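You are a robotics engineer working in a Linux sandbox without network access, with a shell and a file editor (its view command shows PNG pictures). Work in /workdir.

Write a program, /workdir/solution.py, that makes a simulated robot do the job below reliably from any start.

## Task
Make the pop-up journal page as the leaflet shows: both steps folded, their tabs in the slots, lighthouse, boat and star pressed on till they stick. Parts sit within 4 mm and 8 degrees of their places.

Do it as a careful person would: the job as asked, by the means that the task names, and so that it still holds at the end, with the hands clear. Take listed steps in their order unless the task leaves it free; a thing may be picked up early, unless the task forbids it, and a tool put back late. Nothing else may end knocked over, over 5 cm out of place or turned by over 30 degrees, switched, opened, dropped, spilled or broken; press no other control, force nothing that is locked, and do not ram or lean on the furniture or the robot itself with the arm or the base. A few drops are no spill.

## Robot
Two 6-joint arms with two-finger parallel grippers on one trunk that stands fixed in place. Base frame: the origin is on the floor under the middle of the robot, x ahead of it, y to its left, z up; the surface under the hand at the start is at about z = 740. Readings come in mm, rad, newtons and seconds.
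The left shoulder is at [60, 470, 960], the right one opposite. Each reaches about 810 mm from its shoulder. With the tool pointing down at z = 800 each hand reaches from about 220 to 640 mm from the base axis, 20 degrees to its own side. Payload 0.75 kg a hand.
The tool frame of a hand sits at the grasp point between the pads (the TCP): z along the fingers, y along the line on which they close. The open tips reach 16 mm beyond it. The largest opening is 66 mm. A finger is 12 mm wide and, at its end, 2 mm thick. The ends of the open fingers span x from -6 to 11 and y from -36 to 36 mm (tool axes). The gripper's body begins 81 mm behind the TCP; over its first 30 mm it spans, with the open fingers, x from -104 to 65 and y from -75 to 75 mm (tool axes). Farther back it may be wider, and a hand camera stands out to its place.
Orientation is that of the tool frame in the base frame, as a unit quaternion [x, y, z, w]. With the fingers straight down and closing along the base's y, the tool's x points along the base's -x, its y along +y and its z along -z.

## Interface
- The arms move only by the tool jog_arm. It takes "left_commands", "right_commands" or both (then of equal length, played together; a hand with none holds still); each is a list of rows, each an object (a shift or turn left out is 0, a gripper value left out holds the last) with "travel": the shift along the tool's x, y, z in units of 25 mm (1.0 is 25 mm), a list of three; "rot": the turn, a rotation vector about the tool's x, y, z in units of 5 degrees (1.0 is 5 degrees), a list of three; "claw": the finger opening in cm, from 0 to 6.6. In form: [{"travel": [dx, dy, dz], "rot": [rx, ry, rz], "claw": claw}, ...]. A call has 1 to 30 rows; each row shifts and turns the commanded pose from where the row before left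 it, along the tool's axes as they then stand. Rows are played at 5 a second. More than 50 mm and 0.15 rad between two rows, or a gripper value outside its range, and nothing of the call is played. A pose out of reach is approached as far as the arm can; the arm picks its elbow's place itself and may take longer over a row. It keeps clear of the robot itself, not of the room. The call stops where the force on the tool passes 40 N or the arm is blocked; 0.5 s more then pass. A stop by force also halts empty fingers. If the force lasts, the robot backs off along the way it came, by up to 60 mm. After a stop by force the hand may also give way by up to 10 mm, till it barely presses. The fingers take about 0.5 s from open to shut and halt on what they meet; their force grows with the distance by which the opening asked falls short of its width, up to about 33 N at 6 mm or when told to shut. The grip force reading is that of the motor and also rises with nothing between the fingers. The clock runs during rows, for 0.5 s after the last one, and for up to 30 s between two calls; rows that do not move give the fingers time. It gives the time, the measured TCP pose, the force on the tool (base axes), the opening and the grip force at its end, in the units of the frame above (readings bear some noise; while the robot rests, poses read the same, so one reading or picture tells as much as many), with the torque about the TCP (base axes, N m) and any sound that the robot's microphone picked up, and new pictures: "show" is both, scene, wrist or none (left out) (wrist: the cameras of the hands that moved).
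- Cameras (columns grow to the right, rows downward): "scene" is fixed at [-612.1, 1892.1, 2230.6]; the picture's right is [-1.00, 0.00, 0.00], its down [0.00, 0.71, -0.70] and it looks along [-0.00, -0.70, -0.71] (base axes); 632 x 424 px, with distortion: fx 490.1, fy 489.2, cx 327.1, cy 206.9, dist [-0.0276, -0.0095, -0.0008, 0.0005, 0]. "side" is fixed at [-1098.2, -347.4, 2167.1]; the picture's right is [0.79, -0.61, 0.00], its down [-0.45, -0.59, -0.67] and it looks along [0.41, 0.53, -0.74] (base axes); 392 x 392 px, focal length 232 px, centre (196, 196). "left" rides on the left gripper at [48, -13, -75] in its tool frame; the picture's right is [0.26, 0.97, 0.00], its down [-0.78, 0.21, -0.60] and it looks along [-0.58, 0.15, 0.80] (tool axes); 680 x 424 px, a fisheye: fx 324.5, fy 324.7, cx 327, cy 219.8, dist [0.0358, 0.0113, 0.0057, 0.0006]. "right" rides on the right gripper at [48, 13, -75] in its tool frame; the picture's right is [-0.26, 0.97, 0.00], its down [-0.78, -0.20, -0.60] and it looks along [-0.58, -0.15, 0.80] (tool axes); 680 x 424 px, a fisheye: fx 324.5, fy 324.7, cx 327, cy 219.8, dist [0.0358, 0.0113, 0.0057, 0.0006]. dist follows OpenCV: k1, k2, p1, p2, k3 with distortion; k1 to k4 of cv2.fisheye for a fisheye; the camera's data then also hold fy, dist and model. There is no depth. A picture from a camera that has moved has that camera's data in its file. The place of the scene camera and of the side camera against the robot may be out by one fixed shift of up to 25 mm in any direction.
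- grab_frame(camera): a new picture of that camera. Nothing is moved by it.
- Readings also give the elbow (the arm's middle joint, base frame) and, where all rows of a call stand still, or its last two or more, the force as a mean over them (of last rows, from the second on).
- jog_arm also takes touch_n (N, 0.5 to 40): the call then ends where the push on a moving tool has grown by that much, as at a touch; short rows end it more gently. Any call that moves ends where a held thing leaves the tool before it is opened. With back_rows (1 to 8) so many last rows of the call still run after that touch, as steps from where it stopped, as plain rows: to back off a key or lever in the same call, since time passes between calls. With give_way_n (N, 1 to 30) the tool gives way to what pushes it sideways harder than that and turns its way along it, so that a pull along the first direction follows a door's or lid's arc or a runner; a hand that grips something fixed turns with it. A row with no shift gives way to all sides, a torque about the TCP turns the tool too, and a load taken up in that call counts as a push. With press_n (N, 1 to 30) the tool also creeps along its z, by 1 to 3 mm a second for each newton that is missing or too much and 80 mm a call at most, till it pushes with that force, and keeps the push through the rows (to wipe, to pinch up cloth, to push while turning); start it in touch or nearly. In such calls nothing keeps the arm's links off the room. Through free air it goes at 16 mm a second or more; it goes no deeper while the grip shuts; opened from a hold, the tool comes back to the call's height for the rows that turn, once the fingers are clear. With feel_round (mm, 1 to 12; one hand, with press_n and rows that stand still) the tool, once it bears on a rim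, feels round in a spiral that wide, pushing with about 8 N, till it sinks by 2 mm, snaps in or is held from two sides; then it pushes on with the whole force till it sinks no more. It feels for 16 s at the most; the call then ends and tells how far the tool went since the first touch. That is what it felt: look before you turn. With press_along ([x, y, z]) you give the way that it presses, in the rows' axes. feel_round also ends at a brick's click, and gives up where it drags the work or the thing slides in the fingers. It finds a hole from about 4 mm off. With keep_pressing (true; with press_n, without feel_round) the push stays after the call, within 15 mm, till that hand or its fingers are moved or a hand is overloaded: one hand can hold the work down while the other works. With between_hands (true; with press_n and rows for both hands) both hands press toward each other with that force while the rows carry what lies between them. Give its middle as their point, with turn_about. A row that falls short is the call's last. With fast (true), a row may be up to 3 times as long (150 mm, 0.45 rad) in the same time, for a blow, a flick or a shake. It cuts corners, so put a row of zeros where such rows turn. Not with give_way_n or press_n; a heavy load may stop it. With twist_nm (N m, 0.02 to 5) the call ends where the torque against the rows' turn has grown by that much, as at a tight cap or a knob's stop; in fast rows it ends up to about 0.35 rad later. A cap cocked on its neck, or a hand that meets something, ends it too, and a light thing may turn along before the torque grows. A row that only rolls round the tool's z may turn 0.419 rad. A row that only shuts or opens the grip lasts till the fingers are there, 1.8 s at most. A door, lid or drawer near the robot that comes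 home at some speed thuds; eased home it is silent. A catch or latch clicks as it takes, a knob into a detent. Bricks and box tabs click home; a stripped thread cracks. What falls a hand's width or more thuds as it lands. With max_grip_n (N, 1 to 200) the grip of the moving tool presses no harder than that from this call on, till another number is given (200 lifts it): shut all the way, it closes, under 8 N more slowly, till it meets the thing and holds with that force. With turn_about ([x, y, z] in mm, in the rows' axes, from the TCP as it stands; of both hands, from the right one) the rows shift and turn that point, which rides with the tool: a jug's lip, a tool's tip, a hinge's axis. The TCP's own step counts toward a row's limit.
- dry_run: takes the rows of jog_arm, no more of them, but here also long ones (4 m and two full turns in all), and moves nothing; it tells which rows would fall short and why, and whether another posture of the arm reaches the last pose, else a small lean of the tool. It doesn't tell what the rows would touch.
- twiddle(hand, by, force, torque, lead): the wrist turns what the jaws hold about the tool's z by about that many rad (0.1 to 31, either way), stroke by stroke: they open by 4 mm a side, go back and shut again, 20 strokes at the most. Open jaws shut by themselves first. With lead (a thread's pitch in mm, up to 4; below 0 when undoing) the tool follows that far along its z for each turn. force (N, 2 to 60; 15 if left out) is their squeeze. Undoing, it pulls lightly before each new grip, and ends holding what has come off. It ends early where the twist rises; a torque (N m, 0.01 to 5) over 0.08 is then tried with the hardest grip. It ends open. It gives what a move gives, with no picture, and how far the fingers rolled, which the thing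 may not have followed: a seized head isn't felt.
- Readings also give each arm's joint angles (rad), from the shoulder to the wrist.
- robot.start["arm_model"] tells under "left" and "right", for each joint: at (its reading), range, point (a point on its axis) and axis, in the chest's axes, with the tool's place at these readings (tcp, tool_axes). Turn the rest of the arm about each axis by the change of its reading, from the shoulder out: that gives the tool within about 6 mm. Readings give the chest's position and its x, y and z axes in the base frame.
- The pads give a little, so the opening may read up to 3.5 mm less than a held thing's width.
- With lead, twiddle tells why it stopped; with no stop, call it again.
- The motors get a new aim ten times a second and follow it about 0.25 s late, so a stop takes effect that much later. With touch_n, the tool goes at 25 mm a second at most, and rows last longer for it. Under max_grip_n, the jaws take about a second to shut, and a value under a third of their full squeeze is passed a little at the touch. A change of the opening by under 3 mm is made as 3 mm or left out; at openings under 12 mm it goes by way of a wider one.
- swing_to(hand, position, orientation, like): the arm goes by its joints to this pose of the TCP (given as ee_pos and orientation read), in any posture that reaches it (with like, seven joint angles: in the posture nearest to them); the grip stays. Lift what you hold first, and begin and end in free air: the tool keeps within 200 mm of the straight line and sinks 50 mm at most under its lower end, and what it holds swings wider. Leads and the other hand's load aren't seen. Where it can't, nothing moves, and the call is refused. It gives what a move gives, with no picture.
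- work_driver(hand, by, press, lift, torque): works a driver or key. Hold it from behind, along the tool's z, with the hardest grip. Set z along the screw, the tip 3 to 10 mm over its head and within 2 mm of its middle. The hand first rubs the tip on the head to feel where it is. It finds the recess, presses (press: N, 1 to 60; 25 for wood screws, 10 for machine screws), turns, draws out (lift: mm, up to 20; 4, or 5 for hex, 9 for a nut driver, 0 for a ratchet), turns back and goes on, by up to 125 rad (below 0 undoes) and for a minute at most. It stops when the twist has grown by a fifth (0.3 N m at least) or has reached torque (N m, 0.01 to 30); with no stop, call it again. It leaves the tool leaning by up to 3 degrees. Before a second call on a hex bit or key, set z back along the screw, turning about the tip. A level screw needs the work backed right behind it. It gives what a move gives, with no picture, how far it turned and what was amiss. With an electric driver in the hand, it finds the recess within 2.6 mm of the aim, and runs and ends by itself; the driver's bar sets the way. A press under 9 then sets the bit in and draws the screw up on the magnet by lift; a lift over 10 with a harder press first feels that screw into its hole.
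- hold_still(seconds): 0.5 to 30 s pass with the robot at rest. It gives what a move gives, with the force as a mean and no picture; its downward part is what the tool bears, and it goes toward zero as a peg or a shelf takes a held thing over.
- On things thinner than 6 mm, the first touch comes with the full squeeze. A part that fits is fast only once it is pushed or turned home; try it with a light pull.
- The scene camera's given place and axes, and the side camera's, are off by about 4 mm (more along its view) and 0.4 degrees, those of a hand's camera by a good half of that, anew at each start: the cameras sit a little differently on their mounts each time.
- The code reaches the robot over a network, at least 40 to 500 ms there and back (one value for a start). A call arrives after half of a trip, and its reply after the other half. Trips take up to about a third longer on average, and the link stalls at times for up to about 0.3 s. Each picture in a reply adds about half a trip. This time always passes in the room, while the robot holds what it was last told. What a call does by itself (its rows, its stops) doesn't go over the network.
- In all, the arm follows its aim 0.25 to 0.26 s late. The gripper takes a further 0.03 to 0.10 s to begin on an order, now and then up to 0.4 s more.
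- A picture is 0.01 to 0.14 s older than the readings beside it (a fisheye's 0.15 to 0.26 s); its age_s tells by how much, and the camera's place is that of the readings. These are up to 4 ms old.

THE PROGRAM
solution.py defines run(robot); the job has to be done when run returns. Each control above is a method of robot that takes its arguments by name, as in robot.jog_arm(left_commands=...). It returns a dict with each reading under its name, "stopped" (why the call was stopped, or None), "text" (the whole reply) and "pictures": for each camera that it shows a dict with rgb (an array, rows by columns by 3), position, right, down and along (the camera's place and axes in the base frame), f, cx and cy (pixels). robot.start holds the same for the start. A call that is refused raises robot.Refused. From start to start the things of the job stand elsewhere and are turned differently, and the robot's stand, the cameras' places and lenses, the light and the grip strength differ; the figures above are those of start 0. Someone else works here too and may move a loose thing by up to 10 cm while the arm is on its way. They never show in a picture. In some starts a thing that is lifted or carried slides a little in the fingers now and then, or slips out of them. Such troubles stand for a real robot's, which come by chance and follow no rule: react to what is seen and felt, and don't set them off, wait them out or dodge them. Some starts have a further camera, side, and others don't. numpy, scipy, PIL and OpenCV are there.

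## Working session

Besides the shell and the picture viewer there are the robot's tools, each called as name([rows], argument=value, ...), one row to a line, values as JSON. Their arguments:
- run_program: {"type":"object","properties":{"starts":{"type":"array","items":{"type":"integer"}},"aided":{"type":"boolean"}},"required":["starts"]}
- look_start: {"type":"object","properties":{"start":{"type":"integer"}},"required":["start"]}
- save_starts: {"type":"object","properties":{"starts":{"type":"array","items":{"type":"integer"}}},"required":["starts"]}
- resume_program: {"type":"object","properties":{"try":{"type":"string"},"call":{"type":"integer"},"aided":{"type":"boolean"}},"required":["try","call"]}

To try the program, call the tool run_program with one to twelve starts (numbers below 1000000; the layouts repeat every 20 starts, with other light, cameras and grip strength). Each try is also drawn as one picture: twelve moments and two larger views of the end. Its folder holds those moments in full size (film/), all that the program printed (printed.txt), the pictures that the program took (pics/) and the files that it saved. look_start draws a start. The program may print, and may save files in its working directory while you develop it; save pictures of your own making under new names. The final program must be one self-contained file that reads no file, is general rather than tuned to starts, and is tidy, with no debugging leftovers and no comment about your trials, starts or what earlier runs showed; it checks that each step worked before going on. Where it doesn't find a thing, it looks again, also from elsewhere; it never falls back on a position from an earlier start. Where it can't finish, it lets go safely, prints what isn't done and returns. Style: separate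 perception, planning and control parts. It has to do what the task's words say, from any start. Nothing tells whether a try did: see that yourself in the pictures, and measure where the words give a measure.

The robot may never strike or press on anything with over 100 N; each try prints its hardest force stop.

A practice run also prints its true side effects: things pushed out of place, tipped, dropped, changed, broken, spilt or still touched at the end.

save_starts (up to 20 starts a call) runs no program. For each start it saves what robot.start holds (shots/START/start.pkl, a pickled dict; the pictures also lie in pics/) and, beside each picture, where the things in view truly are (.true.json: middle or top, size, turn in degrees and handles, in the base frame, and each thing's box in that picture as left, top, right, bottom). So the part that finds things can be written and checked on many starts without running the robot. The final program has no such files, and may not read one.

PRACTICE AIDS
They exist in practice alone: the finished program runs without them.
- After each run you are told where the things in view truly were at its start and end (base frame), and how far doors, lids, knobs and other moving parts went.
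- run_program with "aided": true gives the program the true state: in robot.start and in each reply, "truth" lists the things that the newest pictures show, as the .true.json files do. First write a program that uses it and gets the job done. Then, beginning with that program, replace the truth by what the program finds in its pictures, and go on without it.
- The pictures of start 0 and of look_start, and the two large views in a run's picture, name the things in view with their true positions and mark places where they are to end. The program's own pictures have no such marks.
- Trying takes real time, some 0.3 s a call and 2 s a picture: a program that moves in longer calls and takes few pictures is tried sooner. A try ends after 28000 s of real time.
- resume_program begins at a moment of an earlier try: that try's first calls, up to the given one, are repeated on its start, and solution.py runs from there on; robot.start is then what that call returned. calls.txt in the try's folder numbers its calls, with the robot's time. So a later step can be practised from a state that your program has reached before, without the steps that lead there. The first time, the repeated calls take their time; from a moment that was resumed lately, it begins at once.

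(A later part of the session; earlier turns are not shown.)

```bash
mkdir -p /workdir/src; cd /workdir/src; cat > a_base.py <<'EOF'
"""Makes the pop-up journal page: folds both steps, then sticks on lighthouse, boat and star.

Lengths are in mm.  Work is planned in the kit frame: its origin is the middle of the page's
top face, x runs from the page toward the flat strips, y to the left and z up.
"""
import math
from dataclasses import dataclass

import cv2
import numpy as np
from scipy.ndimage import gaussian_filter1d, map_coordinates
from scipy.spatial.transform import Rotation

# ======================================================================================
# Geometry
# ======================================================================================

X, Y, Z = np.eye(3)


class Trouble(Exception):
    """A step did not work out."""


def vec(*values):
    return np.array(values, float)


def unit(v):
    return v / np.linalg.norm(v, axis=-1, keepdims=True)


def turn(rotvec):
    """Rotation matrix of a rotation vector (rad)."""
    angle = math.sqrt(rotvec[0] ** 2 + rotvec[1] ** 2 + rotvec[2] ** 2)
    if angle < 1e-12:
        return np.eye(3)
    x, y, z = rotvec / angle
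    k = np.array([[0, -z, y], [z, 0, -x], [-y, x, 0]])
    return np.eye(3) + math.sin(angle) * k + (1 - math.cos(angle)) * k @ k


def about(axis, degrees):
    return turn(axis * math.radians(degrees))


def rotvec_of(matrix):
    return Rotation.from_matrix(matrix).as_rotvec()


def squared_up(matrix):
    u, _, vt = np.linalg.svd(matrix)
    return u @ vt


class Pose:
    """A rigid placement: origin p and axes R."""

    def __init__(self, p=(0, 0, 0), R=np.eye(3)):
        self.p, self.R = np.array(p, float), R

    def __matmul__(self, other):
        return Pose(self.p + self.R @ other.p, self.R @ other.R)

    def inverse(self):
        return Pose(-self.R.T @ self.p, self.R.T)

    def apply(self, points):
        return np.asarray(points, float) @ self.R.T + self.p

    def shifted(self, shift):
        return Pose(self.p + shift, self.R)

    def nudged(self, change):
        """Shifted by change[:3] and turned about its own origin by change[3:]."""
        return Pose(self.p + change[:3], turn(change[3:6]) @ self.R)

    def minus(self, other):
        """The nudge that takes other to this pose."""
        return np.concatenate([self.p - other.p, rotvec_of(self.R @ other.R.T)])


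def solve(residuals, x, steps, rounds=5):
    """Gauss-Newton with numeric slopes.  Returns the solution and its information matrix."""
    x = np.array(x, float)
    for _ in range(rounds):
        r = residuals(x)
        slopes = np.array([(residuals(x + s * e) - r) / s for s, e in zip(steps, np.eye(len(x)))]).T
        information = slopes.T @ slopes
        change = np.linalg.solve(information, slopes.T @ r)
        x -= change
        if change @ information @ change < 1e-2:
            break
    return x, information


def softened(r, scale):
    """Residuals whose squares grow only slowly beyond scale, so that strays count little."""
    return np.sign(r) * scale * np.sqrt(np.log1p((r / scale) ** 2))


# ======================================================================================
# The kit and the hand
# ======================================================================================

CARD = 1.6                      # thickness of the strips
MAT_Z = -2.5
HINGE_X, HINGE_Z = 70.0, -0.9   # the crease between the page and a strip
PAGE_HALF = (70.0, 115.0)
MAT_X, MAT_Y = (-82.0, 238.0), (-330.0, 330.0)
SLOT_HALF = (1.85, 14.0)
TAB_HALF, TAB_LENGTH, SHOULDER_GAP = 12.5, 3.0, 2.0
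STAR_PLACE = (-30.0, 62.0)
STAR_HALF = 20.5                # half the side of each of the star's two squares


@dataclass(frozen=True)
class Step:
    name: str
    y: float
    half_width: float
    height: float
    depth: float
    hand: str

    @property
    def side(self):
        """Sign of y at the strip's outer edge."""
        return 1.0 if self.hand == "left" else -1.0

    @property
    def slot_x(self):
        return HINGE_X - self.depth

    @property
    def face_length(self):
        return self.height - SHOULDER_GAP

    @property
    def flat_end(self):
        return HINGE_X + self.height + self.depth + self.face_length


TALL = Step("tall step", 58.0, 34.0, 52.0, 38.0, "left")
LOW = Step("low step", -52.0, 36.0, 38.0, 52.0, "right")
STEPS = (TALL, LOW)

TIP = Pose((3.8, 0.0, 15.7))    # middle of the shut fingertips, in the tool frame
TIP_HALF = 5.2
FULL_OPENING = 66.0
EOF
cat > b_vision.py <<'EOF'


# ======================================================================================
# Perception
# ======================================================================================

OTHER, MAT, PAPER, WOOD, DARK = range(5)


class Picture:
    """A hand camera's picture, with its fisheye lens and each pixel's material."""

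    def __init__(self, data):
        self.rgb = np.asarray(data["rgb"]).astype(np.float32)
        self.focal = vec(data["f"], data.get("fy", data["f"]))
        self.centre = vec(data["cx"], data["cy"])
        self.dist = np.asarray(data["dist"], float)
        self.read_pose = Pose(data["position"],
                              squared_up(np.column_stack([data["right"], data["down"], data["along"]])))
        self.grey = self.rgb.mean(axis=2)
        self.material = self._materials()
        self.pose = None        # the camera in the kit frame, once known

    def _materials(self):
        """Sorts pixels by colour, judged against the green mat so that the light doesn't matter."""
        log = np.log(cv2.GaussianBlur(self.rgb, (0, 0), 1.0) + 4)
        green = log[..., 1] - 0.5 * (log[..., 0] + log[..., 2])
        cool = log[..., 2] - log[..., 0]
        level = log[..., 2]
        seed = (green > 0.09) & (cool > -0.05) & (log[..., 1] > math.log(55))
        material = np.full(green.shape, OTHER, np.uint8)
        if seed.sum() < 500:
            self.green = self.cool = self.level = np.zeros_like(green)
            return material
        mat_green = np.median(green[seed])
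        self.green, self.cool = green - mat_green, cool - np.median(cool[seed])
        self.level = level - np.median(level[seed])
        material[(self.green < -0.09) & (self.cool > -0.3) & (self.level > 0.2)] = PAPER
        material[(self.cool < -0.3) & (self.level > -0.4)] = WOOD
        material[(self.green < -0.08) & (self.level < -0.4)] = DARK
        material[(self.green > -0.07) & (self.cool > -0.2) & (self.level > -0.7)] = MAT
        return material

    def _bend(self, angle):
        a2, k = angle * angle, self.dist
        return 1 + a2 * (k[0] + a2 * (k[1] + a2 * (k[2] + a2 * k[3])))

    def project(self, points, pose=None):
        pose = pose or self.pose
        local = (np.asarray(points, float) - pose.p) @ pose.R
        radius = np.hypot(local[..., 0], local[..., 1]) + 1e-9
        angle = np.arctan2(radius, local[..., 2])
        return local[..., :2] * (angle * self._bend(angle) / radius)[..., None] * self.focal + self.centre

    def inside(self, pixels, margin=3):
        rows, columns = self.grey.shape
        u, v = pixels[..., 0], pixels[..., 1]
        return (u >= margin) & (u < columns - 1 - margin) & (v >= margin) & (v < rows - 1 - margin)

    def sample(self, image, pixels):
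        return map_coordinates(image, [pixels[..., 1], pixels[..., 0]], order=1, mode="nearest")

    def material_at(self, pixels):
        rows, columns = self.grey.shape
        u = np.clip(np.rint(pixels[..., 0]).astype(int), 0, columns - 1)
        v = np.clip(np.rint(pixels[..., 1]).astype(int), 0, rows - 1)
        return np.where(self.inside(pixels, 1), self.material[v, u], OTHER)


class Edges:
    """Points along model edges.  Seen from the camera, an edge's bright side is on its left."""

    def __init__(self):
        self.points, self.along, self.kinds = [], [], []

    def add(self, corners, kind, spacing=4.0):
        corners = np.asarray(corners, float)
        for a, b in zip(corners[:-1], corners[1:]):
            count = max(1, int(np.linalg.norm(b - a) / spacing))
            for i in range(count):
                self.points.append(a + (b - a) * (i + 0.5) / count)
                self.along.append(unit(b - a))
                self.kinds.append(kind)
        return self

    def add_flat(self, corners, z, kind, spacing=4.0):
        return self.add([(x, y, z) for x, y in corners], kind, spacing)


def kit_edges(flat_steps):
    """The edges of the mat, the page, its slots and the strips that still lie flat."""
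    edges = Edges()
    px, py = PAGE_HALF
    edges.add_flat([(px, -py), (px, py), (-px, py), (-px, -py), (px, -py)], 0.0, "paper")
    (x0, x1), (y0, y1) = MAT_X, MAT_Y
    edges.add_flat([(x0, y0), (x0, y1), (x1, y1), (x1, y0), (x0, y0)], MAT_Z, "mat", 10.0)
    for step in STEPS:
        y, w, x, end = step.y, step.half_width, step.slot_x, step.flat_end
        sx, sy = SLOT_HALF
        edges.add_flat([(x - sx, y - sy + 1), (x - sx, y + sy - 1)], 0.0, "slot", 2.0)
        edges.add_flat([(x + sx, y + sy - 1), (x + sx, y - sy + 1)], 0.0, "slot", 2.0)
        edges.add_flat([(x - 1, y + sy), (x + 1, y + sy)], 0.0, "slot", 1.0)
        edges.add_flat([(x + 1, y - sy), (x - 1, y - sy)], 0.0, "slot", 1.0)
        if step in flat_steps:
            edges.add_flat([(px, y - w), (end, y - w), (end, y - TAB_HALF)], -0.15, "paper")
            edges.add_flat([(end, y + TAB_HALF), (end, y + w), (px, y + w)], -0.15, "paper")
    return edges


def match_edges(picture, pose, edges, reach):
    """Finds each edge point in the picture within reach px of where pose puts it.

    Returns which were found, their pixels and the edges' normals there.
    """
    points, kinds = np.array(edges.points), np.array(edges.kinds)[:, None]
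    pixels = picture.project(points, pose)
    tangent = unit(picture.project(points + 0.1 * np.array(edges.along), pose) - pixels + 1e-9)
    normal = np.column_stack([tangent[:, 1], -tangent[:, 0]])
    offsets = np.arange(-reach - 6, reach + 6.01, 0.5)
    line = pixels[:, None] + offsets[None, :, None] * normal[:, None]
    slope = gaussian_filter1d(picture.sample(picture.grey, line), 1.5, axis=1, order=1)
    material = picture.material_at(line)

    def beside(px, *wanted):
        return np.isin(np.roll(material, -int(2 * px), axis=1), wanted)

    fitting = (kinds == "paper") & beside(2.5, PAPER) & (beside(-3, MAT) | beside(-5, MAT))
    fitting |= (kinds == "mat") & beside(3, WOOD) & beside(-3, MAT)
    fitting |= (kinds == "slot") & beside(5, PAPER) & (reach < 5)
    fitting |= (kinds == "finger") & beside(3, PAPER, MAT, WOOD) & beside(-3, DARK)
    fitting &= (np.abs(offsets) <= reach) & picture.inside(line) & (slope > 2)
    fitting &= (slope >= np.roll(slope, 1, axis=1)) & (slope >= np.roll(slope, -1, axis=1))
    score = np.where(fitting, slope * np.exp(-0.5 * (offsets / reach) ** 2), 0)
    rows, best = np.arange(len(points)), score.argmax(axis=1)
    found = (score[rows, best] > 0) & ((points - pose.p) @ pose.R[:, 2] > 5)
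    before, peak, after = slope[rows, best - 1], slope[rows, best], slope[rows, best + 1]
    fraction = np.clip(0.5 * (before - after) / np.minimum(before - 2 * peak + after, -1e-6), -0.5, 0.5)
    return found, pixels + (offsets[best] + 0.5 * fraction)[:, None] * normal, normal


@dataclass
class Fit:
    pose: Pose
    information: np.ndarray     # of a nudge of the pose, from the picture alone
    support: int                # edge points that lie on the model


POSE_STEPS = vec(0.01, 0.01, 0.01, 1e-4, 1e-4, 1e-4)


def fit_camera(picture, guess, edges, reaches, spread):
    """Moves the camera from guess (good to about spread) till the model's edges lie on the picture's."""
    points, change = np.array(edges.points), np.zeros(6)
    for reach in reaches:
        found, pixels, normal = match_edges(picture, guess.nudged(change), edges, reach)
        scale = max(0.4, reach / 6)

        def misses(c):
            return ((picture.project(points[found], guess.nudged(c)) - pixels[found]) * normal[found]).sum(axis=1)

        change, information = solve(
            lambda c: np.concatenate([softened(misses(c), scale) / (1.5 * scale), c / spread]), change, POSE_STEPS)
    return Fit(guess.nudged(change), information - np.diag(spread ** -2.0), int((np.abs(misses(change)) < 0.7).sum()))


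def finger_edges(opening):
    """The fingers' outlines near their tips, in the tool frame."""
    edges = Edges()
    for sign in (1, -1):
        mirror = vec(1, sign, 1)
        front, back = (TIP.p + (d * TIP_HALF, opening / 2 - 0.4, 0) for d in (1, -1))
        outer = front + (0, 2.6, 0)
        outer_way, back_way = vec(0.201, 0.416, -1), vec(-0.353, 0.099, -1)
        for line in ([outer + 20 * outer_way, outer + 2 * outer_way], [back + 3 * back_way, back + 40 * back_way],
                     [front - (2, 0, 0), back + (2, 0, 0)]):
            edges.add((np.array(line) * mirror)[::sign], "finger", 1.5)
    return edges


def find_kit(picture, table_z):
    """Looks for the kit anywhere in a picture, trusting the camera's reading.

    Returns the kit's pose in the base frame and the area (cm^2) of paper that agrees with it.
    """
    cell, half = 5.0, 450.0
    axis = np.arange(-half, half, cell)
    origin = picture.read_pose.p[:2] + (100, 0)
    gx, gy = np.meshgrid(axis, axis, indexing="ij")
    ground = np.stack([gx + origin[0], gy + origin[1], np.full_like(gx, table_z)], axis=-1)
    seen = picture.material_at(picture.project(ground, picture.read_pose))
    seen[(ground - picture.read_pose.p) @ picture.read_pose.R[:, 2] < 20] = OTHER
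    pad = 70
    layers = [np.pad((seen == m).astype(np.float32), pad) for m in (MAT, PAPER, WOOD)]
    tx, ty = np.meshgrid(*[np.arange(-pad, pad + 1) * cell] * 2, indexing="ij")
    best = (-np.inf, None, 0)
    for yaw in range(-45, 46, 3):
        x, y, _ = np.tensordot(about(Z, -yaw), np.stack([tx, ty, 0 * tx]), 1)
        board = (x > MAT_X[0]) & (x < MAT_X[1]) & (y > MAT_Y[0]) & (y < MAT_Y[1])
        paper = (np.abs(x) < PAGE_HALF[0]) & (np.abs(y) < PAGE_HALF[1])
        for step in STEPS:
            paper |= (x > 0) & (x < step.flat_end) & (np.abs(y - step.y) < step.half_width)
        weights = (0.5 * board - 2.5 * paper, 3.0 * paper - 1.0 * board, -1.0 * board)
        score = sum(cv2.matchTemplate(layer, w.astype(np.float32), cv2.TM_CCORR) for layer, w in zip(layers, weights))
        i, j = np.unravel_index(score.argmax(), score.shape)
        if score[i, j] > best[0]:
            agreed = (layers[1][i:i + 2 * pad + 1, j:j + 2 * pad + 1] * paper).sum() * cell ** 2 / 100
            best = (score[i, j], Pose(ground[i, j], about(Z, yaw)), agreed)
    return best[1:]
EOF
cat > c_model.py <<'EOF'


# ======================================================================================
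# The arm's model, learnt from the pictures
# ======================================================================================

JOINTS = [0, 1, 3, 4, 5, 6]     # of the seven readings; the third is no joint


class Kinematics:
    """The arm as its readings have it, in the base frame."""

    def __init__(self, start, hand):
        model, chest = start["arm_model"][hand], Pose(start["chest position"], np.array(start["chest axes"]).T)
        self.rest = np.array(model["at"])[JOINTS]
        self.limits = np.array(model["range"])[JOINTS]
        self.points = chest.apply(np.array(model["point"])[JOINTS])
        self.axes = unit(np.array(model["axis"])[JOINTS]) @ chest.R.T
        self.tool = chest @ Pose(model["tcp"], squared_up(np.array(model["tool_axes"]).T))

    def chain(self, q):
        """The tool's pose, and a point on and the direction of each joint's axis."""
        p, R = np.zeros(3), np.eye(3)
        points, axes = np.empty((6, 3)), np.empty((6, 3))
        for k in range(6):
            points[k], axes[k] = R @ self.points[k] + p, R @ self.axes[k]
            R = R @ turn((q[k] - self.rest[k]) * self.axes[k])
            p = points[k] - R @ self.points[k]
        return Pose(p, R) @ self.tool, points, axes

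    def pose(self, q):
        return self.chain(q)[0]

    def jacobian(self, q):
        tool, points, axes = self.chain(q)
        return tool, np.vstack([np.cross(axes, tool.p - points).T, axes.T])

    def joints(self, pose, near):
        """The joint angles for a pose, or None where it is out of reach."""
        q, weights = near.copy(), vec(1, 1, 1, 200, 200, 200)
        for _ in range(60):
            tool, jacobian = self.jacobian(q)
            error, jacobian = pose.minus(tool) * weights, jacobian * weights[:, None]
            if np.abs(error).max() < 0.01:
                return q
            change = np.linalg.solve(jacobian.T @ jacobian + 2 * np.eye(6), jacobian.T @ error)
            q += change * min(1.0, 0.3 / np.abs(change).max())
        return None

    def joints_read(self, q, pose):
        """Blends the rounded joint readings with the finer reading of the tool's pose."""
        weights = 1 / vec(0.1, 0.1, 0.1, 1e-3, 1e-3, 1e-3)
        tool, jacobian = self.jacobian(q)
        jacobian = jacobian * weights[:, None]
        return q + np.linalg.solve(jacobian.T @ jacobian + np.eye(6) / 8e-4 ** 2,
                                   jacobian.T @ (pose.minus(tool) * weights))

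    def weight_torques(self, q):
        """Roughly what the links' weight puts on each joint (N m)."""
        tool, points, axes = self.chain(q)
        places = np.array([(points[1] + points[2]) / 2, (points[2] + points[3]) / 2, (points[3] + points[4]) / 2,
                           points[5], tool.apply((-10, 0, -125))])
        masses = vec(0.9, 0.35, 0.41, 0.2, 0.6)
        levers = np.array([masses[k:] @ (places[k:] - points[j]) for j, k in enumerate((0, 0, 1, 2, 3, 4))])
        return -9.81e-3 * (levers[:, 1] * axes[:, 0] - levers[:, 0] * axes[:, 1])


@dataclass
class Sighting:
    """Where a picture put the camera while the joints read q."""
    q: np.ndarray
    weight: np.ndarray          # torques of the links' weight
    ways: np.ndarray            # the way each joint had last moved
    camera: Pose
    root: np.ndarray            # square root of the information


class Calibration:
    """Maps joint readings to the hand's true pose in the kit frame.

    It learns the kit's place, each joint's offset, gain, sag and play, and the camera's seat.
    """
    KIT, OFFSET, GAIN, SAG, PLAY, SEAT = (slice(6 * k, 6 * k + 6) for k in range(6))
    SPREAD = np.concatenate([
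        vec(30, 30, 15, 0.005, 0.005, 0.1), vec(0.03, 0.025, 0.03, 0.06, 0.04, 0.06), np.full(6, 0.005),
        1e-3 * vec(0.1, 0.7, 1.5, 5, 5, 5), 1e-3 * vec(0.3, 0.3, 0.4, 1.5, 0.8, 1.2),
        vec(2.5, 2.5, 3, 0.004, 0.004, 0.004)])
    SCATTER = vec(0.2, 0.2, 0.2, 1.2e-3, 1.2e-3, 1.2e-3)    # of a sighting about the model

    def __init__(self, kinematics, kit, seat):
        self.kinematics, self.base, self.seat = kinematics, kit.inverse(), seat
        self.values = np.zeros(len(self.SPREAD))
        self.covariance = np.diag(self.SPREAD ** 2)
        self.sightings, self.seat_fits = [], []

    def _base(self, values):
        return Pose(values[0:3], turn(values[3:6])) @ self.base

    def _joint_errors(self, values, q, weight, ways):
        return (values[self.OFFSET] + values[self.GAIN] * (q - self.kinematics.rest)
                + values[self.SAG] * weight + values[self.PLAY] * ways)

    def _tool(self, values, q, weight, ways):
        return self._base(values) @ self.kinematics.pose(q + self._joint_errors(values, q, weight, ways))

    def _camera(self, values, q, weight, ways):
        return self._tool(values, q, weight, ways) @ self.seat.nudged(values[self.SEAT])

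    def kit(self):
        """The kit's pose in the base frame."""
        return self._base(self.values).inverse()

    def tip(self, q, ways=0):
        return self._tool(self.values, q, self.kinematics.weight_torques(q), ways) @ TIP

    def camera(self, q, ways=0):
        return self._camera(self.values, q, self.kinematics.weight_torques(q), ways)

    def camera_on_tip(self):
        return TIP.inverse() @ self.seat.nudged(self.values[self.SEAT])

    def camera_spread(self, q):
        """How far off camera(q) may be, as a nudge."""
        weight = self.kinematics.weight_torques(q)
        camera = self._camera(self.values, q, weight, 0)
        slopes = np.array([self._camera(self.values + step, q, weight, 0).minus(camera)
                           for step in np.diag(self.SPREAD * 1e-3)]).T / (self.SPREAD * 1e-3)
        return np.sqrt(np.diag(slopes @ self.covariance @ slopes.T) + self.SCATTER ** 2)

    def joints(self, tip, near):
        """The joint readings at which the fingertips truly have this pose, or None."""
        errors = self._joint_errors(self.values, near, self.kinematics.weight_torques(near), 0)
        true = self.kinematics.joints(self.kit() @ tip @ TIP.inverse(), near + errors)
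        if true is None:
            return None
        q = true - errors
        return true - self._joint_errors(self.values, q, self.kinematics.weight_torques(q), 0)

    @classmethod
    def _root(cls, information):
        covariance = np.linalg.inv(information + np.diag(vec(1e-4, 1e-4, 1e-4, 1, 1, 1))) + np.diag(cls.SCATTER ** 2)
        return np.linalg.cholesky(np.linalg.inv(covariance)).T

    def add_seat(self, fit):
        """Takes in where the fingers' outlines put the camera on the hand."""
        self.seat_fits.append((fit.pose, self._root(fit.information)))

    def add(self, q, ways, fit):
        self.sightings.append(Sighting(q, self.kinematics.weight_torques(q), ways, fit.pose, self._root(fit.information)))
        self.refit()

    def refit(self):
        def residuals(values):
            parts = [values / self.SPREAD]
            for s in self.sightings:
                miss = s.root @ self._camera(values, s.q, s.weight, s.ways).minus(s.camera)
                parts.append(miss if len(self.sightings) < 5 else softened(miss, 2.5))
            parts += [root @ self.seat.nudged(values[self.SEAT]).minus(pose) for pose, root in self.seat_fits]
            return np.concatenate(parts)

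        self.values, information = solve(residuals, self.values, self.SPREAD * 1e-3, rounds=3)
        self.covariance = np.linalg.inv(information)


class Friction:
    """How far each joint's command must lead it (rad): for its load, and for its friction."""
    # Per joint: constant, per N m of weight, friction, friction per N m.
    USUAL = 1e-3 * np.array([[0, 0, 5.5, 0], [0, -1.3, 8, 1.0], [0, -0.5, 9, 0.5],
                             [0, 0, 6, 0], [0, 0, 3.5, 0], [0, 0, 7, 0]])
    SPREAD = 1e-3 * np.array([[2, 0.01, 3, 0.01], [4, 1, 5, 1], [4, 2, 4, 2],
                              [2, 8, 3, 4], [2, 5, 2, 3], [2, 5, 4, 3]])
    SCATTER = 1.5e-3

    def __init__(self):
        self.values = self.USUAL.copy()
        self.covariances = [np.diag(s ** 2) for s in self.SPREAD]

    @staticmethod
    def _terms(weight, ways):
        return np.column_stack([np.ones(6), weight, ways, ways * np.abs(weight)])

    def lead(self, weight, ways):
        return (self.values * self._terms(weight, ways)).sum(axis=1)

    def learn(self, weight, ways, lead):
        """Takes in the lead left after a move in free air, for the joints whose way isn't 0."""
        for j, terms in enumerate(self._terms(weight, ways)):
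            if ways[j]:
                covariance = self.covariances[j]
                variance = terms @ covariance @ terms + self.SCATTER ** 2
                miss = np.clip(lead[j] - self.values[j] @ terms, -3 * variance ** 0.5, 3 * variance ** 0.5)
                gain = covariance @ terms / variance
                self.values[j] += gain * miss
                self.covariances[j] = covariance - np.outer(gain, terms @ covariance) + np.diag(self.SPREAD[j] ** 2) / 200
EOF
cat > d_control.py <<'EOF'


# ======================================================================================
# Control
# ======================================================================================

ROW_SHIFT, ROW_TURN, CALL_ROWS = 25.0, math.radians(5), 30     # units and size of a jog_arm call
LEAST_ELBOW = 0.42              # rad; straighter than this the arm is at the end of its reach
LEAST_WRIST = 0.12


class Arm:
    """One arm, moved by the true pose of its fingertips in the kit frame."""

    def __init__(self, robot, hand):
        self.robot, self.hand = robot, hand
        self.kinematics = Kinematics(robot.start, hand)
        self.friction = Friction()
        self.calibration = None
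        self.ways = np.zeros(6)
        self.read(robot.start)
        self.command = self.read_pose       # what the robot has been told, in its own terms
        self.goal = self.q                  # the joint readings that are wanted
        self.seat = self.read_pose.inverse() @ Picture(robot.start["pictures"][hand]).read_pose

    # ---- readings

    def read(self, reply):
        def value(name):
            return np.array(reply[f"{self.hand}_{name}"], float)

        self.read_pose = Pose(value("ee_pos"), Rotation.from_quat(value("orientation")).as_matrix())
        self.q = self.kinematics.joints_read(value("joint angles")[JOINTS], self.read_pose)
        self.force = value("contact_force")
        self.opening = float(value("grip_width"))
        self.reply = reply

    @property
    def tip(self):
        return self.calibration.tip(self.q, self.ways)

    @property
    def aim(self):
        """Where the fingertips are meant to be."""
        return self.calibration.tip(self.goal)

    # ---- paths, as lists of joint readings, one for each row

    def usable(self, q):
        low, high = self.kinematics.limits.T
        return (q is not None and q[2] > LEAST_ELBOW and q[4] > LEAST_WRIST
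                and bool(np.all((q > low + 0.05) & (q < high - 0.05))))

    def posture(self, tip):
        """The joint readings for a pose of the fingertips, with the wrist bent the usual way."""
        seed = self.kinematics.rest.copy()
        seed[[1, 2, 3, 4]] = 0.5, 1.2, 0.0, 1.3
        for roll in (0.0, 2.0, -2.0):
            seed[5] = roll
            q = self.calibration.joints(tip, seed)
            if q is not None:
                if q[4] < 0:
                    q[[3, 4, 5]] = q[3] + math.pi, -q[4], q[5] + math.pi
                q = self.calibration.joints(tip, (q + math.pi) % (2 * math.pi) - math.pi)
                if self.usable(q):
                    return q
        return None

    def line(self, tips, speed, spin=30.0, start=None):
        """A path straight through poses of the fingertips, at mm and degrees a second."""
        q = self.goal if start is None else start
        here, path = self.calibration.tip(q), []
        for tip in tips:
            change = tip.minus(here)
            rows = max(1, math.ceil(5 * max(np.linalg.norm(change[:3]) / speed,
                                            math.degrees(np.linalg.norm(change[3:])) / spin)))
            for k in range(1, rows + 1):
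                q = self.calibration.joints(here.nudged(change * k / rows), q)
                if not self.usable(q):
                    raise Trouble(f"the {self.hand} arm can't reach {tip.p.round()}")
                path.append(q)
            here = tip
        return path

    def sweep(self, q, start=None):
        """A path on which the joints turn evenly to q."""
        start = self.goal if start is None else start
        poses = [self.kinematics.pose(start + (q - start) * k / 10) for k in range(11)]
        steps = np.array([b.minus(a) for a, b in zip(poses, poses[1:])])
        rows = math.ceil(10 * max(np.linalg.norm(steps[:, :3], axis=1).max() / 25,
                                  np.linalg.norm(steps[:, 3:], axis=1).max() / 0.11, 0.1))
        return [start + (q - start) * k / rows for k in range(1, rows + 1)]

    # ---- playing paths

    def _row(self, command):
        local = self.command.inverse() @ command
        self.command = command
        return {"travel": (local.p / ROW_SHIFT).tolist(), "rot": (rotvec_of(local.R) / ROW_TURN).tolist()}

    def rows(self, path, pushes=None):
        """The rows for a path, each command leading its joints by their sag and friction."""
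        rows, reached, ways = [], self.q.copy(), self.ways.copy()
        for k, q in enumerate(path):
            moving = np.abs(q - reached) > 6e-4
            ways[moving], reached[moving] = np.sign(q - reached)[moving], q[moving]
            lead = self.friction.lead(self.kinematics.weight_torques(q), ways)
            rows.append(self._row(self.kinematics.pose(q + lead)))
        self.goal, self.ways = path[-1], ways
        return rows

    def play(self, rows, **options):
        for first in range(0, len(rows), CALL_ROWS):
            reply = self.robot.jog_arm(**{f"{self.hand}_commands": rows[first:first + CALL_ROWS]}, **options)
            self.read(reply)
            if reply["stopped"]:
                raise Trouble(f"the {self.hand} arm was stopped: {reply['stopped']}")

    def follow(self, path, opening=None, free=False, rest=1, **options):
        """Plays a path.  In free air the arm learns its friction from where it comes to rest."""
        before = self.q
        rows = self.rows(path) + [{} for _ in range(rest)]
        if opening is not None:
            rows[0]["claw"] = opening / 10
        self.play(rows, **options)
        if free:
            moved = np.sign(self.q - before) * (np.abs(self.q - before) > 3e-3)
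            steady = np.abs(path[-1] - (path[-3] if len(path) > 2 else before)) > 3e-3
            self.friction.learn(self.kinematics.weight_torques(self.q), self.ways * steady * (moved == self.ways), self.lead())

    def lead(self):
        """How far each joint's command is ahead of it."""
        return self.kinematics.joints(self.command, self.goal) - self.q

    def settle(self, within=0.5, tries=5):
        """Makes up, in free air, for what the last move fell short or overshot by."""
        aim = self.aim
        for _ in range(tries):
            miss = self.tip.minus(aim)
            if np.linalg.norm(miss[:3]) < within and np.linalg.norm(miss[3:]) < 0.012:
                return
            error, lead = self.goal - self.q, self.lead()
            weight = self.kinematics.weight_torques(self.q)
            ways = np.sign(error) * (np.abs(error) > vec(0.5, 0.5, 0.7, 2, 1.2, 3) * 1e-3)
            middle = self.friction.lead(weight, np.zeros(6))
            band = self.friction.lead(weight, np.ones(6)) - middle
            at_edge = ways * (lead - middle) > 0.6 * band
            wanted = np.where(ways == 0, lead, np.where(at_edge, lead, middle + 0.85 * ways * band) + error)
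            self.ways = np.where(ways == 0, self.ways, ways)
            self.play([self._row(self.kinematics.pose(self.q + wanted)), {}])

    def move(self, *tips, speed=80.0, spin=30.0, **options):
        self.follow(self.line(tips, speed, spin), **options)

    def swing(self, tip, **options):
        q = self.posture(tip)
        if q is None:
            raise Trouble(f"the {self.hand} arm can't reach {tip.p.round()}")
        self.follow(self.sweep(q), free=True, **options)

    def grip(self, opening, force=None):
        options = {} if force is None else {"max_grip_n": force}
        self.play([{"claw": opening / 10}, {}], **options)

    # ---- the hand's camera

    def snap(self):
        """A picture at rest, placed by the calibration."""
        before = self.q
        self.play([{}], show="wrist")
        if np.abs(self.q - before).max() > 2.5e-3:
            self.play([{}, {}], show="wrist")
        picture = Picture(self.reply["pictures"][self.hand])
        if self.calibration:
            picture.pose = self.calibration.camera(self.q, self.ways)
        return picture

    def look(self, flat_steps, learn=True):
        """A picture placed by the kit's edges in it, which also teaches the calibration."""
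        picture = self.snap()
        spread = self.calibration.camera_spread(self.q)
        doubt = 3 * (spread[3:].max() + spread[:3].max() / 150) * picture.focal[0]
        reaches = [r for r in (40, 28, 18, 10, 6) if r < 1.5 * doubt] + [4, 2.5]
        fit = fit_camera(picture, picture.pose, kit_edges(flat_steps), reaches, 4 * spread)
        picture.support = fit.support
        if fit.support >= 25:
            picture.pose = fit.pose
            if learn:
                self.calibration.add(self.q, self.ways.copy(), fit)
        return picture

    def find_fingers(self, picture):
        seat = self.seat.nudged(self.calibration.values[Calibration.SEAT])
        fit = fit_camera(picture, seat, finger_edges(self.opening), (16, 10, 6, 3, 2), Calibration.SPREAD[Calibration.SEAT])
        if fit.support >= 40:
            self.calibration.add_seat(fit)
        return fit
EOF
cat > ../dev/dbg.py <<'EOF'


import pickle, os, time
np.set_printoptions(precision=1, suppress=True, linewidth=200)
class Rec:
    def __init__(s, robot): s.robot=robot; s.start=robot.start; s.Refused=robot.Refused; s.log=[('start',{},robot.start,None)]; s.n=0
    def __getattr__(s, name):
        def call(**kw):
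            r=getattr(s.robot,name)(**kw); s.n+=1; s.last=r
            s.log.append((name,kw,r,None)); return r
        return call
    def dump(s): pickle.dump(s.log,open('log.pkl','wb'))
_out=[]
def note(*a): _out.append(' '.join(str(x) for x in a).replace('  ',' ').replace('  ',' ').replace('[ ','['))
def flush(): open('notes.txt','w').write('\n'.join(_out)+'\n')
def truth(r):
    T={t['name']:t for t in r.get('truth') or []}
    return [[T.get(f'pop-up page {s} step {p}',{}).get('now') for p in ('back','top','face')] for s in ('tall','low')]
def state(a,tag=''):
    m=a.tip.minus(a.aim)
    note(tag,'#%d'%(a.robot.n+CALL0),a.hand[0],'tip',a.tip.p,'miss',m[:3],np.degrees(m[3:]),'F',a.force,'w',a.opening,truth(a.reply))
CALL0=0
def run(robot):
    robot=Rec(robot)
    try: body(robot)
    except Exception as e:
        import traceback; note(traceback.format_exc()); print(traceback.format_exc()[-600:])
    finally: robot.dump(); flush()
def hand_pose(p, azimuth, lean, roll=0.0):
    R=about(Z,azimuth)@about(Y,-lean)@np.diag([-1.,1,-1])@about(Z,roll)
    return Pose(p,R)
EOF
cat > ../dev/e4.py <<'EOF'
def body(robot):
    note(os.getcwd(), os.path.exists('/workdir/src/a_base.py'))
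    arms={h:Arm(robot,h) for h in ('left','right')}
    t0=time.process_time()
    ks=[find_kit(Picture(robot.start['pictures'][h]),751) for h in arms]
    note([(k.p,round(float(a))) for k,a in ks],time.process_time()-t0)
    kit=max(ks,key=lambda k:k[1])[0]
    for a in arms.values(): a.calibration=Calibration(a.kinematics,kit,a.seat)
    L,R=arms['left'],arms['right']
    L.swing(hand_pose((30,330,250),0,0))
    rng=np.random.default_rng(1)
    for a,sg in ((R,-1),(L,1)):
        n=0
        while n<14:
            tip=hand_pose((rng.uniform(-20,130),sg*rng.uniform(20,120),rng.uniform(70,140)),-sg*rng.uniform(30,100),rng.uniform(0,50),sg*rng.uniform(-80,20))
            if n==0: tip=hand_pose((20,sg*60,120),0,0)
            if a.posture(tip) is None: 
                assert n; continue
            n+=1
            a.swing(tip); state(a,'swing'); a.settle(); state(a,'  settled')
            pred=a.calibration.camera(a.q,a.ways); t0=time.process_time()
            pic=a.look(STEPS); d=pic.pose.minus(pred); note('   look',pic.support,d[:3],np.degrees(d[3:]),round(time.process_time()-t0,2))
            if n in(1,2): f=a.find_fingers(pic); note('   fingers',f.support,f.pose.minus(a.seat)*[1,1,1,1e3,1e3,1e3])
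        note(a.friction.values*1e3); note((a.calibration.values*np.r_[[1]*3,[1e3]*27,[1]*3,[1e3]*3]).reshape(6,6)); note(a.calibration.kit().p)
        a.swing(hand_pose((30,sg*330,250),0,0))
    r=robot.dry_run(left_commands=[{'travel':[0,0,1]}]); note(r['text'])
EOF
cat > ../dev/mk.sh <<'EOF'
#!/bin/bash
# usage: mk.sh experiment.py
cd /workdir; cat src/[a-e]_*.py dev/dbg.py dev/$1 > solution.py; python3 -m py_compile solution.py
EOF
chmod +x ../dev/mk.sh; ../dev/mk.sh e4.py
```

```text
(no output)
```

run_program(starts=[6], aided=true)

```text
start 6: the program ran to its end; ended at 268 s after 185 calls; force stops 0; side effects: none; picture: runs/005_start6/film.png
truly, at the start (base frame, mm): gummed lighthouse cutout middle [352.0, 200.0, 796.0], turned -90.0 degrees; gummed boat cutout middle [350.0, -240.0, 783.0], turned -90.0 degrees; gummed paper star middle [450.0, 200.0, 779.0], turned -90.0 degrees; pop-up page low step back middle [391.0, -72.0, 750.0], turned to 0.1 degrees (shut 90.0, open 0.0); pop-up page middle [302.0, -20.0, 750.0], turned -90.0 degrees; pop-up page low step top middle [436.0, -72.0, 750.0], turned to 0.0 degrees (shut 90.0, open 0.0); pop-up project board middle [380.0, -20.0, 759.0], turned -90.0 degrees; pop-up page tall step back middle [398.0, 38.0, 750.0], turned to 0.1 degrees (shut 90.0, open 0.0); pop-up page low step face middle [481.0, -72.0, 750.0], turned to 0.0 degrees (shut 90.0, open 0.0); pop-up page tall step top middle [443.0, 38.0, 750.0], turned to 0.0 degrees (shut 90.0, open 0.0); pop-up page tall step face middle [488.0, 38.0, 750.0], turned to 0.0 degrees (shut 90.0, open 0.0); pop-up leaflet middle [655.0, -20.0, 873.0], turned -90.0 degrees
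truly, at the end (base frame, mm): gummed lighthouse cutout middle [352.0, 200.0, 796.0], turned -90.0 degrees; gummed boat cutout middle [350.0, -240.0, 783.0], turned -90.0 degrees; gummed paper star middle [450.0, 200.0, 779.0], turned -90.0 degrees; pop-up page tall step back middle [398.0, 38.0, 750.0], turned to 0.1 degrees (shut 90.0, open 0.0); pop-up page tall step top middle [443.0, 38.0, 750.0], turned to 0.0 degrees (shut 90.0, open 0.0); pop-up page low step back middle [391.0, -72.0, 750.0], turned to 0.1 degrees (shut 90.0, open 0.0); cotton cloth middle [548.0, 519.0, 759.0], its own corners [[619.0, 631.0, 755.0], [523.0, 595.0, 741.0], [414.0, 587.0, 741.0], [594.0, 413.0, 741.0]], 31% lying open; pop-up page low step top middle [436.0, -72.0, 750.0], turned to 0.0 degrees (shut 90.0, open 0.0); pop-up page tall step face middle [488.0, 38.0, 750.0], turned to 0.0 degrees (shut 90.0, open 0.0); pop-up page low step face middle [481.0, -72.0, 750.0], turned to 0.0 degrees (shut 90.0, open 0.0); pop-up page middle [302.0, -20.0, 750.0], turned -90.0 degrees; pop-up project board middle [380.0, -20.0, 759.0], turned -90.0 degrees
truly, parts that move: pop-up page low step back turns from 90 (shut) to 0 (open) degrees: 0.1 at the start, 0.1 to 0.1 on the way, 0.1 at the end; pop-up page low step top turns from 90 (shut) to 0 (open) degrees: 0 at the start, 0 to 0 on the way, 0 at the end; pop-up page tall step back turns from 90 (shut) to 0 (open) degrees: 0.1 at the start, 0.1 to 0.1 on the way, 0.1 at the end; pop-up page low step face turns from 90 (shut) to 0 (open) degrees: 0 at the start, 0 to 0 on the way, 0 at the end; pop-up page tall step top turns from 90 (shut) to 0 (open) degrees: 0 at the start, 0 to 0 on the way, 0 at the end; pop-up page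 tall step face turns from 90 (shut) to 0 (open) degrees: 0 at the start, 0 to 0 on the way, 0 at the end
```

```bash
cd /workdir; cat runs/005_start6/notes.txt | sed 's/\[\[.*None\]\]//; s/tip \[[^]]*\]//; s/F \[.*//; s/  */ /g' | awk 'NR<=28 || (NR>=44 && NR<=75) || NR>=102' | cut -c1-200
```

```text
/workdir/runs/005_start6 True
[(array([313.5, -47.5, 751. ]), 322), (array([292.1, 14.4, 751. ]), 289)] 0.26598229000000007
swing #2 r miss [2.4 1.4 3.5] [0.3 -0.5 0.2] 
 settled #7 r miss [-0.2 -0.1 0.2] [-0.1 0. 0.2] 
 look 0 [0.1 0.1 0.1] [0. -0. 0.] 0.1
 fingers 0 [0. 0. 0. 0. 0. 0.]
swing #9 r miss [-2.3 -1.5 0.2] [0. 0.1 -0.1] 
 settled #14 r miss [0.9 0.1 1.2] [0.2 -0.3 -0.3] 
 look 0 [-0.1 -0.1 -0. ] [-0. 0. 0.] 0.09
 fingers 0 [0. 0. 0. 0. 0. 0.]
swing #16 r miss [0.4 0.2 2.8] [0.4 -0.2 0. ] 
 settled #20 r miss [-0.1 0.1 -0. ] [-0.2 0.2 0.1] 
 look 12 [0.1 0.1 -0. ] [0. -0. -0.] 0.09
swing #22 r miss [-1.7 -1.5 -0.2] [-0.1 -0.1 -0.2] 
 settled #24 r miss [0.2 -0. 0.3] [-0.2 0.3 0. ] 
 look 0 [0.2 0.1 0.1] [0. -0. -0.] 0.08
swing #26 r miss [-0.5 0.4 -1.6] [0.2 0.3 0. ] 
 settled #31 r miss [1.8 1. 0.4] [0.1 -0.3 0.1] 
 look 0 [0.1 0.1 0.1] [0. -0. -0.1] 0.09
swing #33 r miss [-0. -2.3 -1.2] [-0.2 0.2 -0.3] 
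 settled #38 r miss [-0.3 -0.2 -0.4] [-0.1 -0.1 0.1] 
 look 0 [-0.1 -0. -0. ] [0. -0. -0.] 0.07
swing #40 r miss [0.3 -0.5 0.8] [-0.1 -0.2 0.1] 
 settled #44 r miss [-0.1 -0.1 0. ] [0. 0.2 -0.4] 
 look 312 [23. -34.2 -4.1] [-4.6 -3.8 8.9] 0.09
swing #46 r miss [-0.4 0.5 2.4] [-0. -0.4 0.2] 
 settled #51 r miss [-0.4 0.2 -0.6] [0.2 -0.1 0.3] 
 look 316 [-2. 1.7 0.4] [-0. 0.4 0.3] 0.11
swing #89 r miss [-0.3 1. -2.3] [0.2 0.4 -0.2] 
 settled #94 r miss [-1.3 -0.2 -0.6] [-0.1 0.3 0.2] 
 look 155 [-0.3 0.4 -0.4] [-0.2 -0.2 -0.1] 0.2
[[-1.2 0. 4.9 0. ]
 [6.9 -1.3 4.3 1.2]
 [-1.1 -0.8 7.8 0.6]
 [0.6 12.6 -1.6 6.2]
 [1.4 2.5 4. -1.7]
 [-2.7 4. 2.7 0.6]]
[[13.6 -19.4 -3.4 -4.1 -1.8 64.8]
 [8.8 -2.6 7.7 -77.1 32.7 -49.5]
 [-0.8 0.5 -0.2 -1.2 1.5 0.2]
 [0. 0.1 -0.2 0.3 -1.9 -0.2]
 [-0.1 -0.1 0. -0. 0.2 0.1]
 [1.2 0.3 -0.7 0.3 -6.1 -0.3]]
[300.2 -28. 754.5]
swing #97 l miss [1.7 0.3 3.8] [0.2 -0.6 -0.2] 
 settled #102 l miss [2.8 -0.5 2.4] [-0.3 -0.6 0. ] 
 look 307 [10.4 -24.2 -0.2] [2.2 0.3 1.9] 0.09
 fingers 0 [-0.1 -0.2 -0.2 -0.3 0.1 -0. ]
swing #104 l miss [2. 3. -2.3] [0.6 -0.2 -0.1] 
 settled #109 l miss [-0.2 -0.6 -0.8] [-0.1 -0.1 0.1] 
 look 229 [-0. -0.1 -1. ] [0.3 -0.2 0.1] 0.1
 fingers 0 [1. 0.6 0.2 -0.1 -0.3 -0.1]
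swing #111 l miss [0.2 -0.7 0.5] [0. -0. 0.1] 
 settled #116 l miss [0.7 -0.4 0.4] [0.1 -0.2 -0.2] 
 look 326 [0.1 0.2 0.7] [0. -0.1 0. ] 0.11
swing #118 l miss [-1.2 1.7 -1.2] [0.3 0.5 0.2] 
 settled #123 l miss [-0.3 -0.6 0.5] [-0. 0. -0.] 
 look 188 [-0.3 -0. -0. ] [0. -0.1 -0.1] 0.1
swing #125 l miss [0. -0.4 -2.1] [0.2 -0.1 -0.1] 
 settled #130 l miss [-0.5 -0.2 -1.2] [-0.1 0.1 -0.1] 
 settled #182 l miss [-2.1 -1.2 -0.5] [-0.3 0.5 -0.1] 
 look 328 [-0.1 -0.2 0.5] [-0. 0. -0.] 0.29
[[-0.2 0. 3.2 0. ]
 [2.2 -1.7 5.1 0.9]
 [3.6 0.7 8. -0.8]
 [5.9 18. 4.2 -2.7]
 [-2.7 -8.9 1.5 -0.9]
 [-1.2 0.4 5.5 -0.2]]
[[50.7 -9.9 -0.5 1.5 1.5 117. ]
 [70.9 1.9 -1. -16.2 35.9 -11. ]
 [-1.1 -0.9 -0.4 0.4 0.2 -0.5]
 [0. -0.1 -0.1 1. 0.4 0.2]
 [-0. -0. -0. -0. -0.2 0.1]
 [1.7 0.6 -0.3 1.1 0.6 0. ]]
[263.6 -34.4 751.4]
every row is in reach
```

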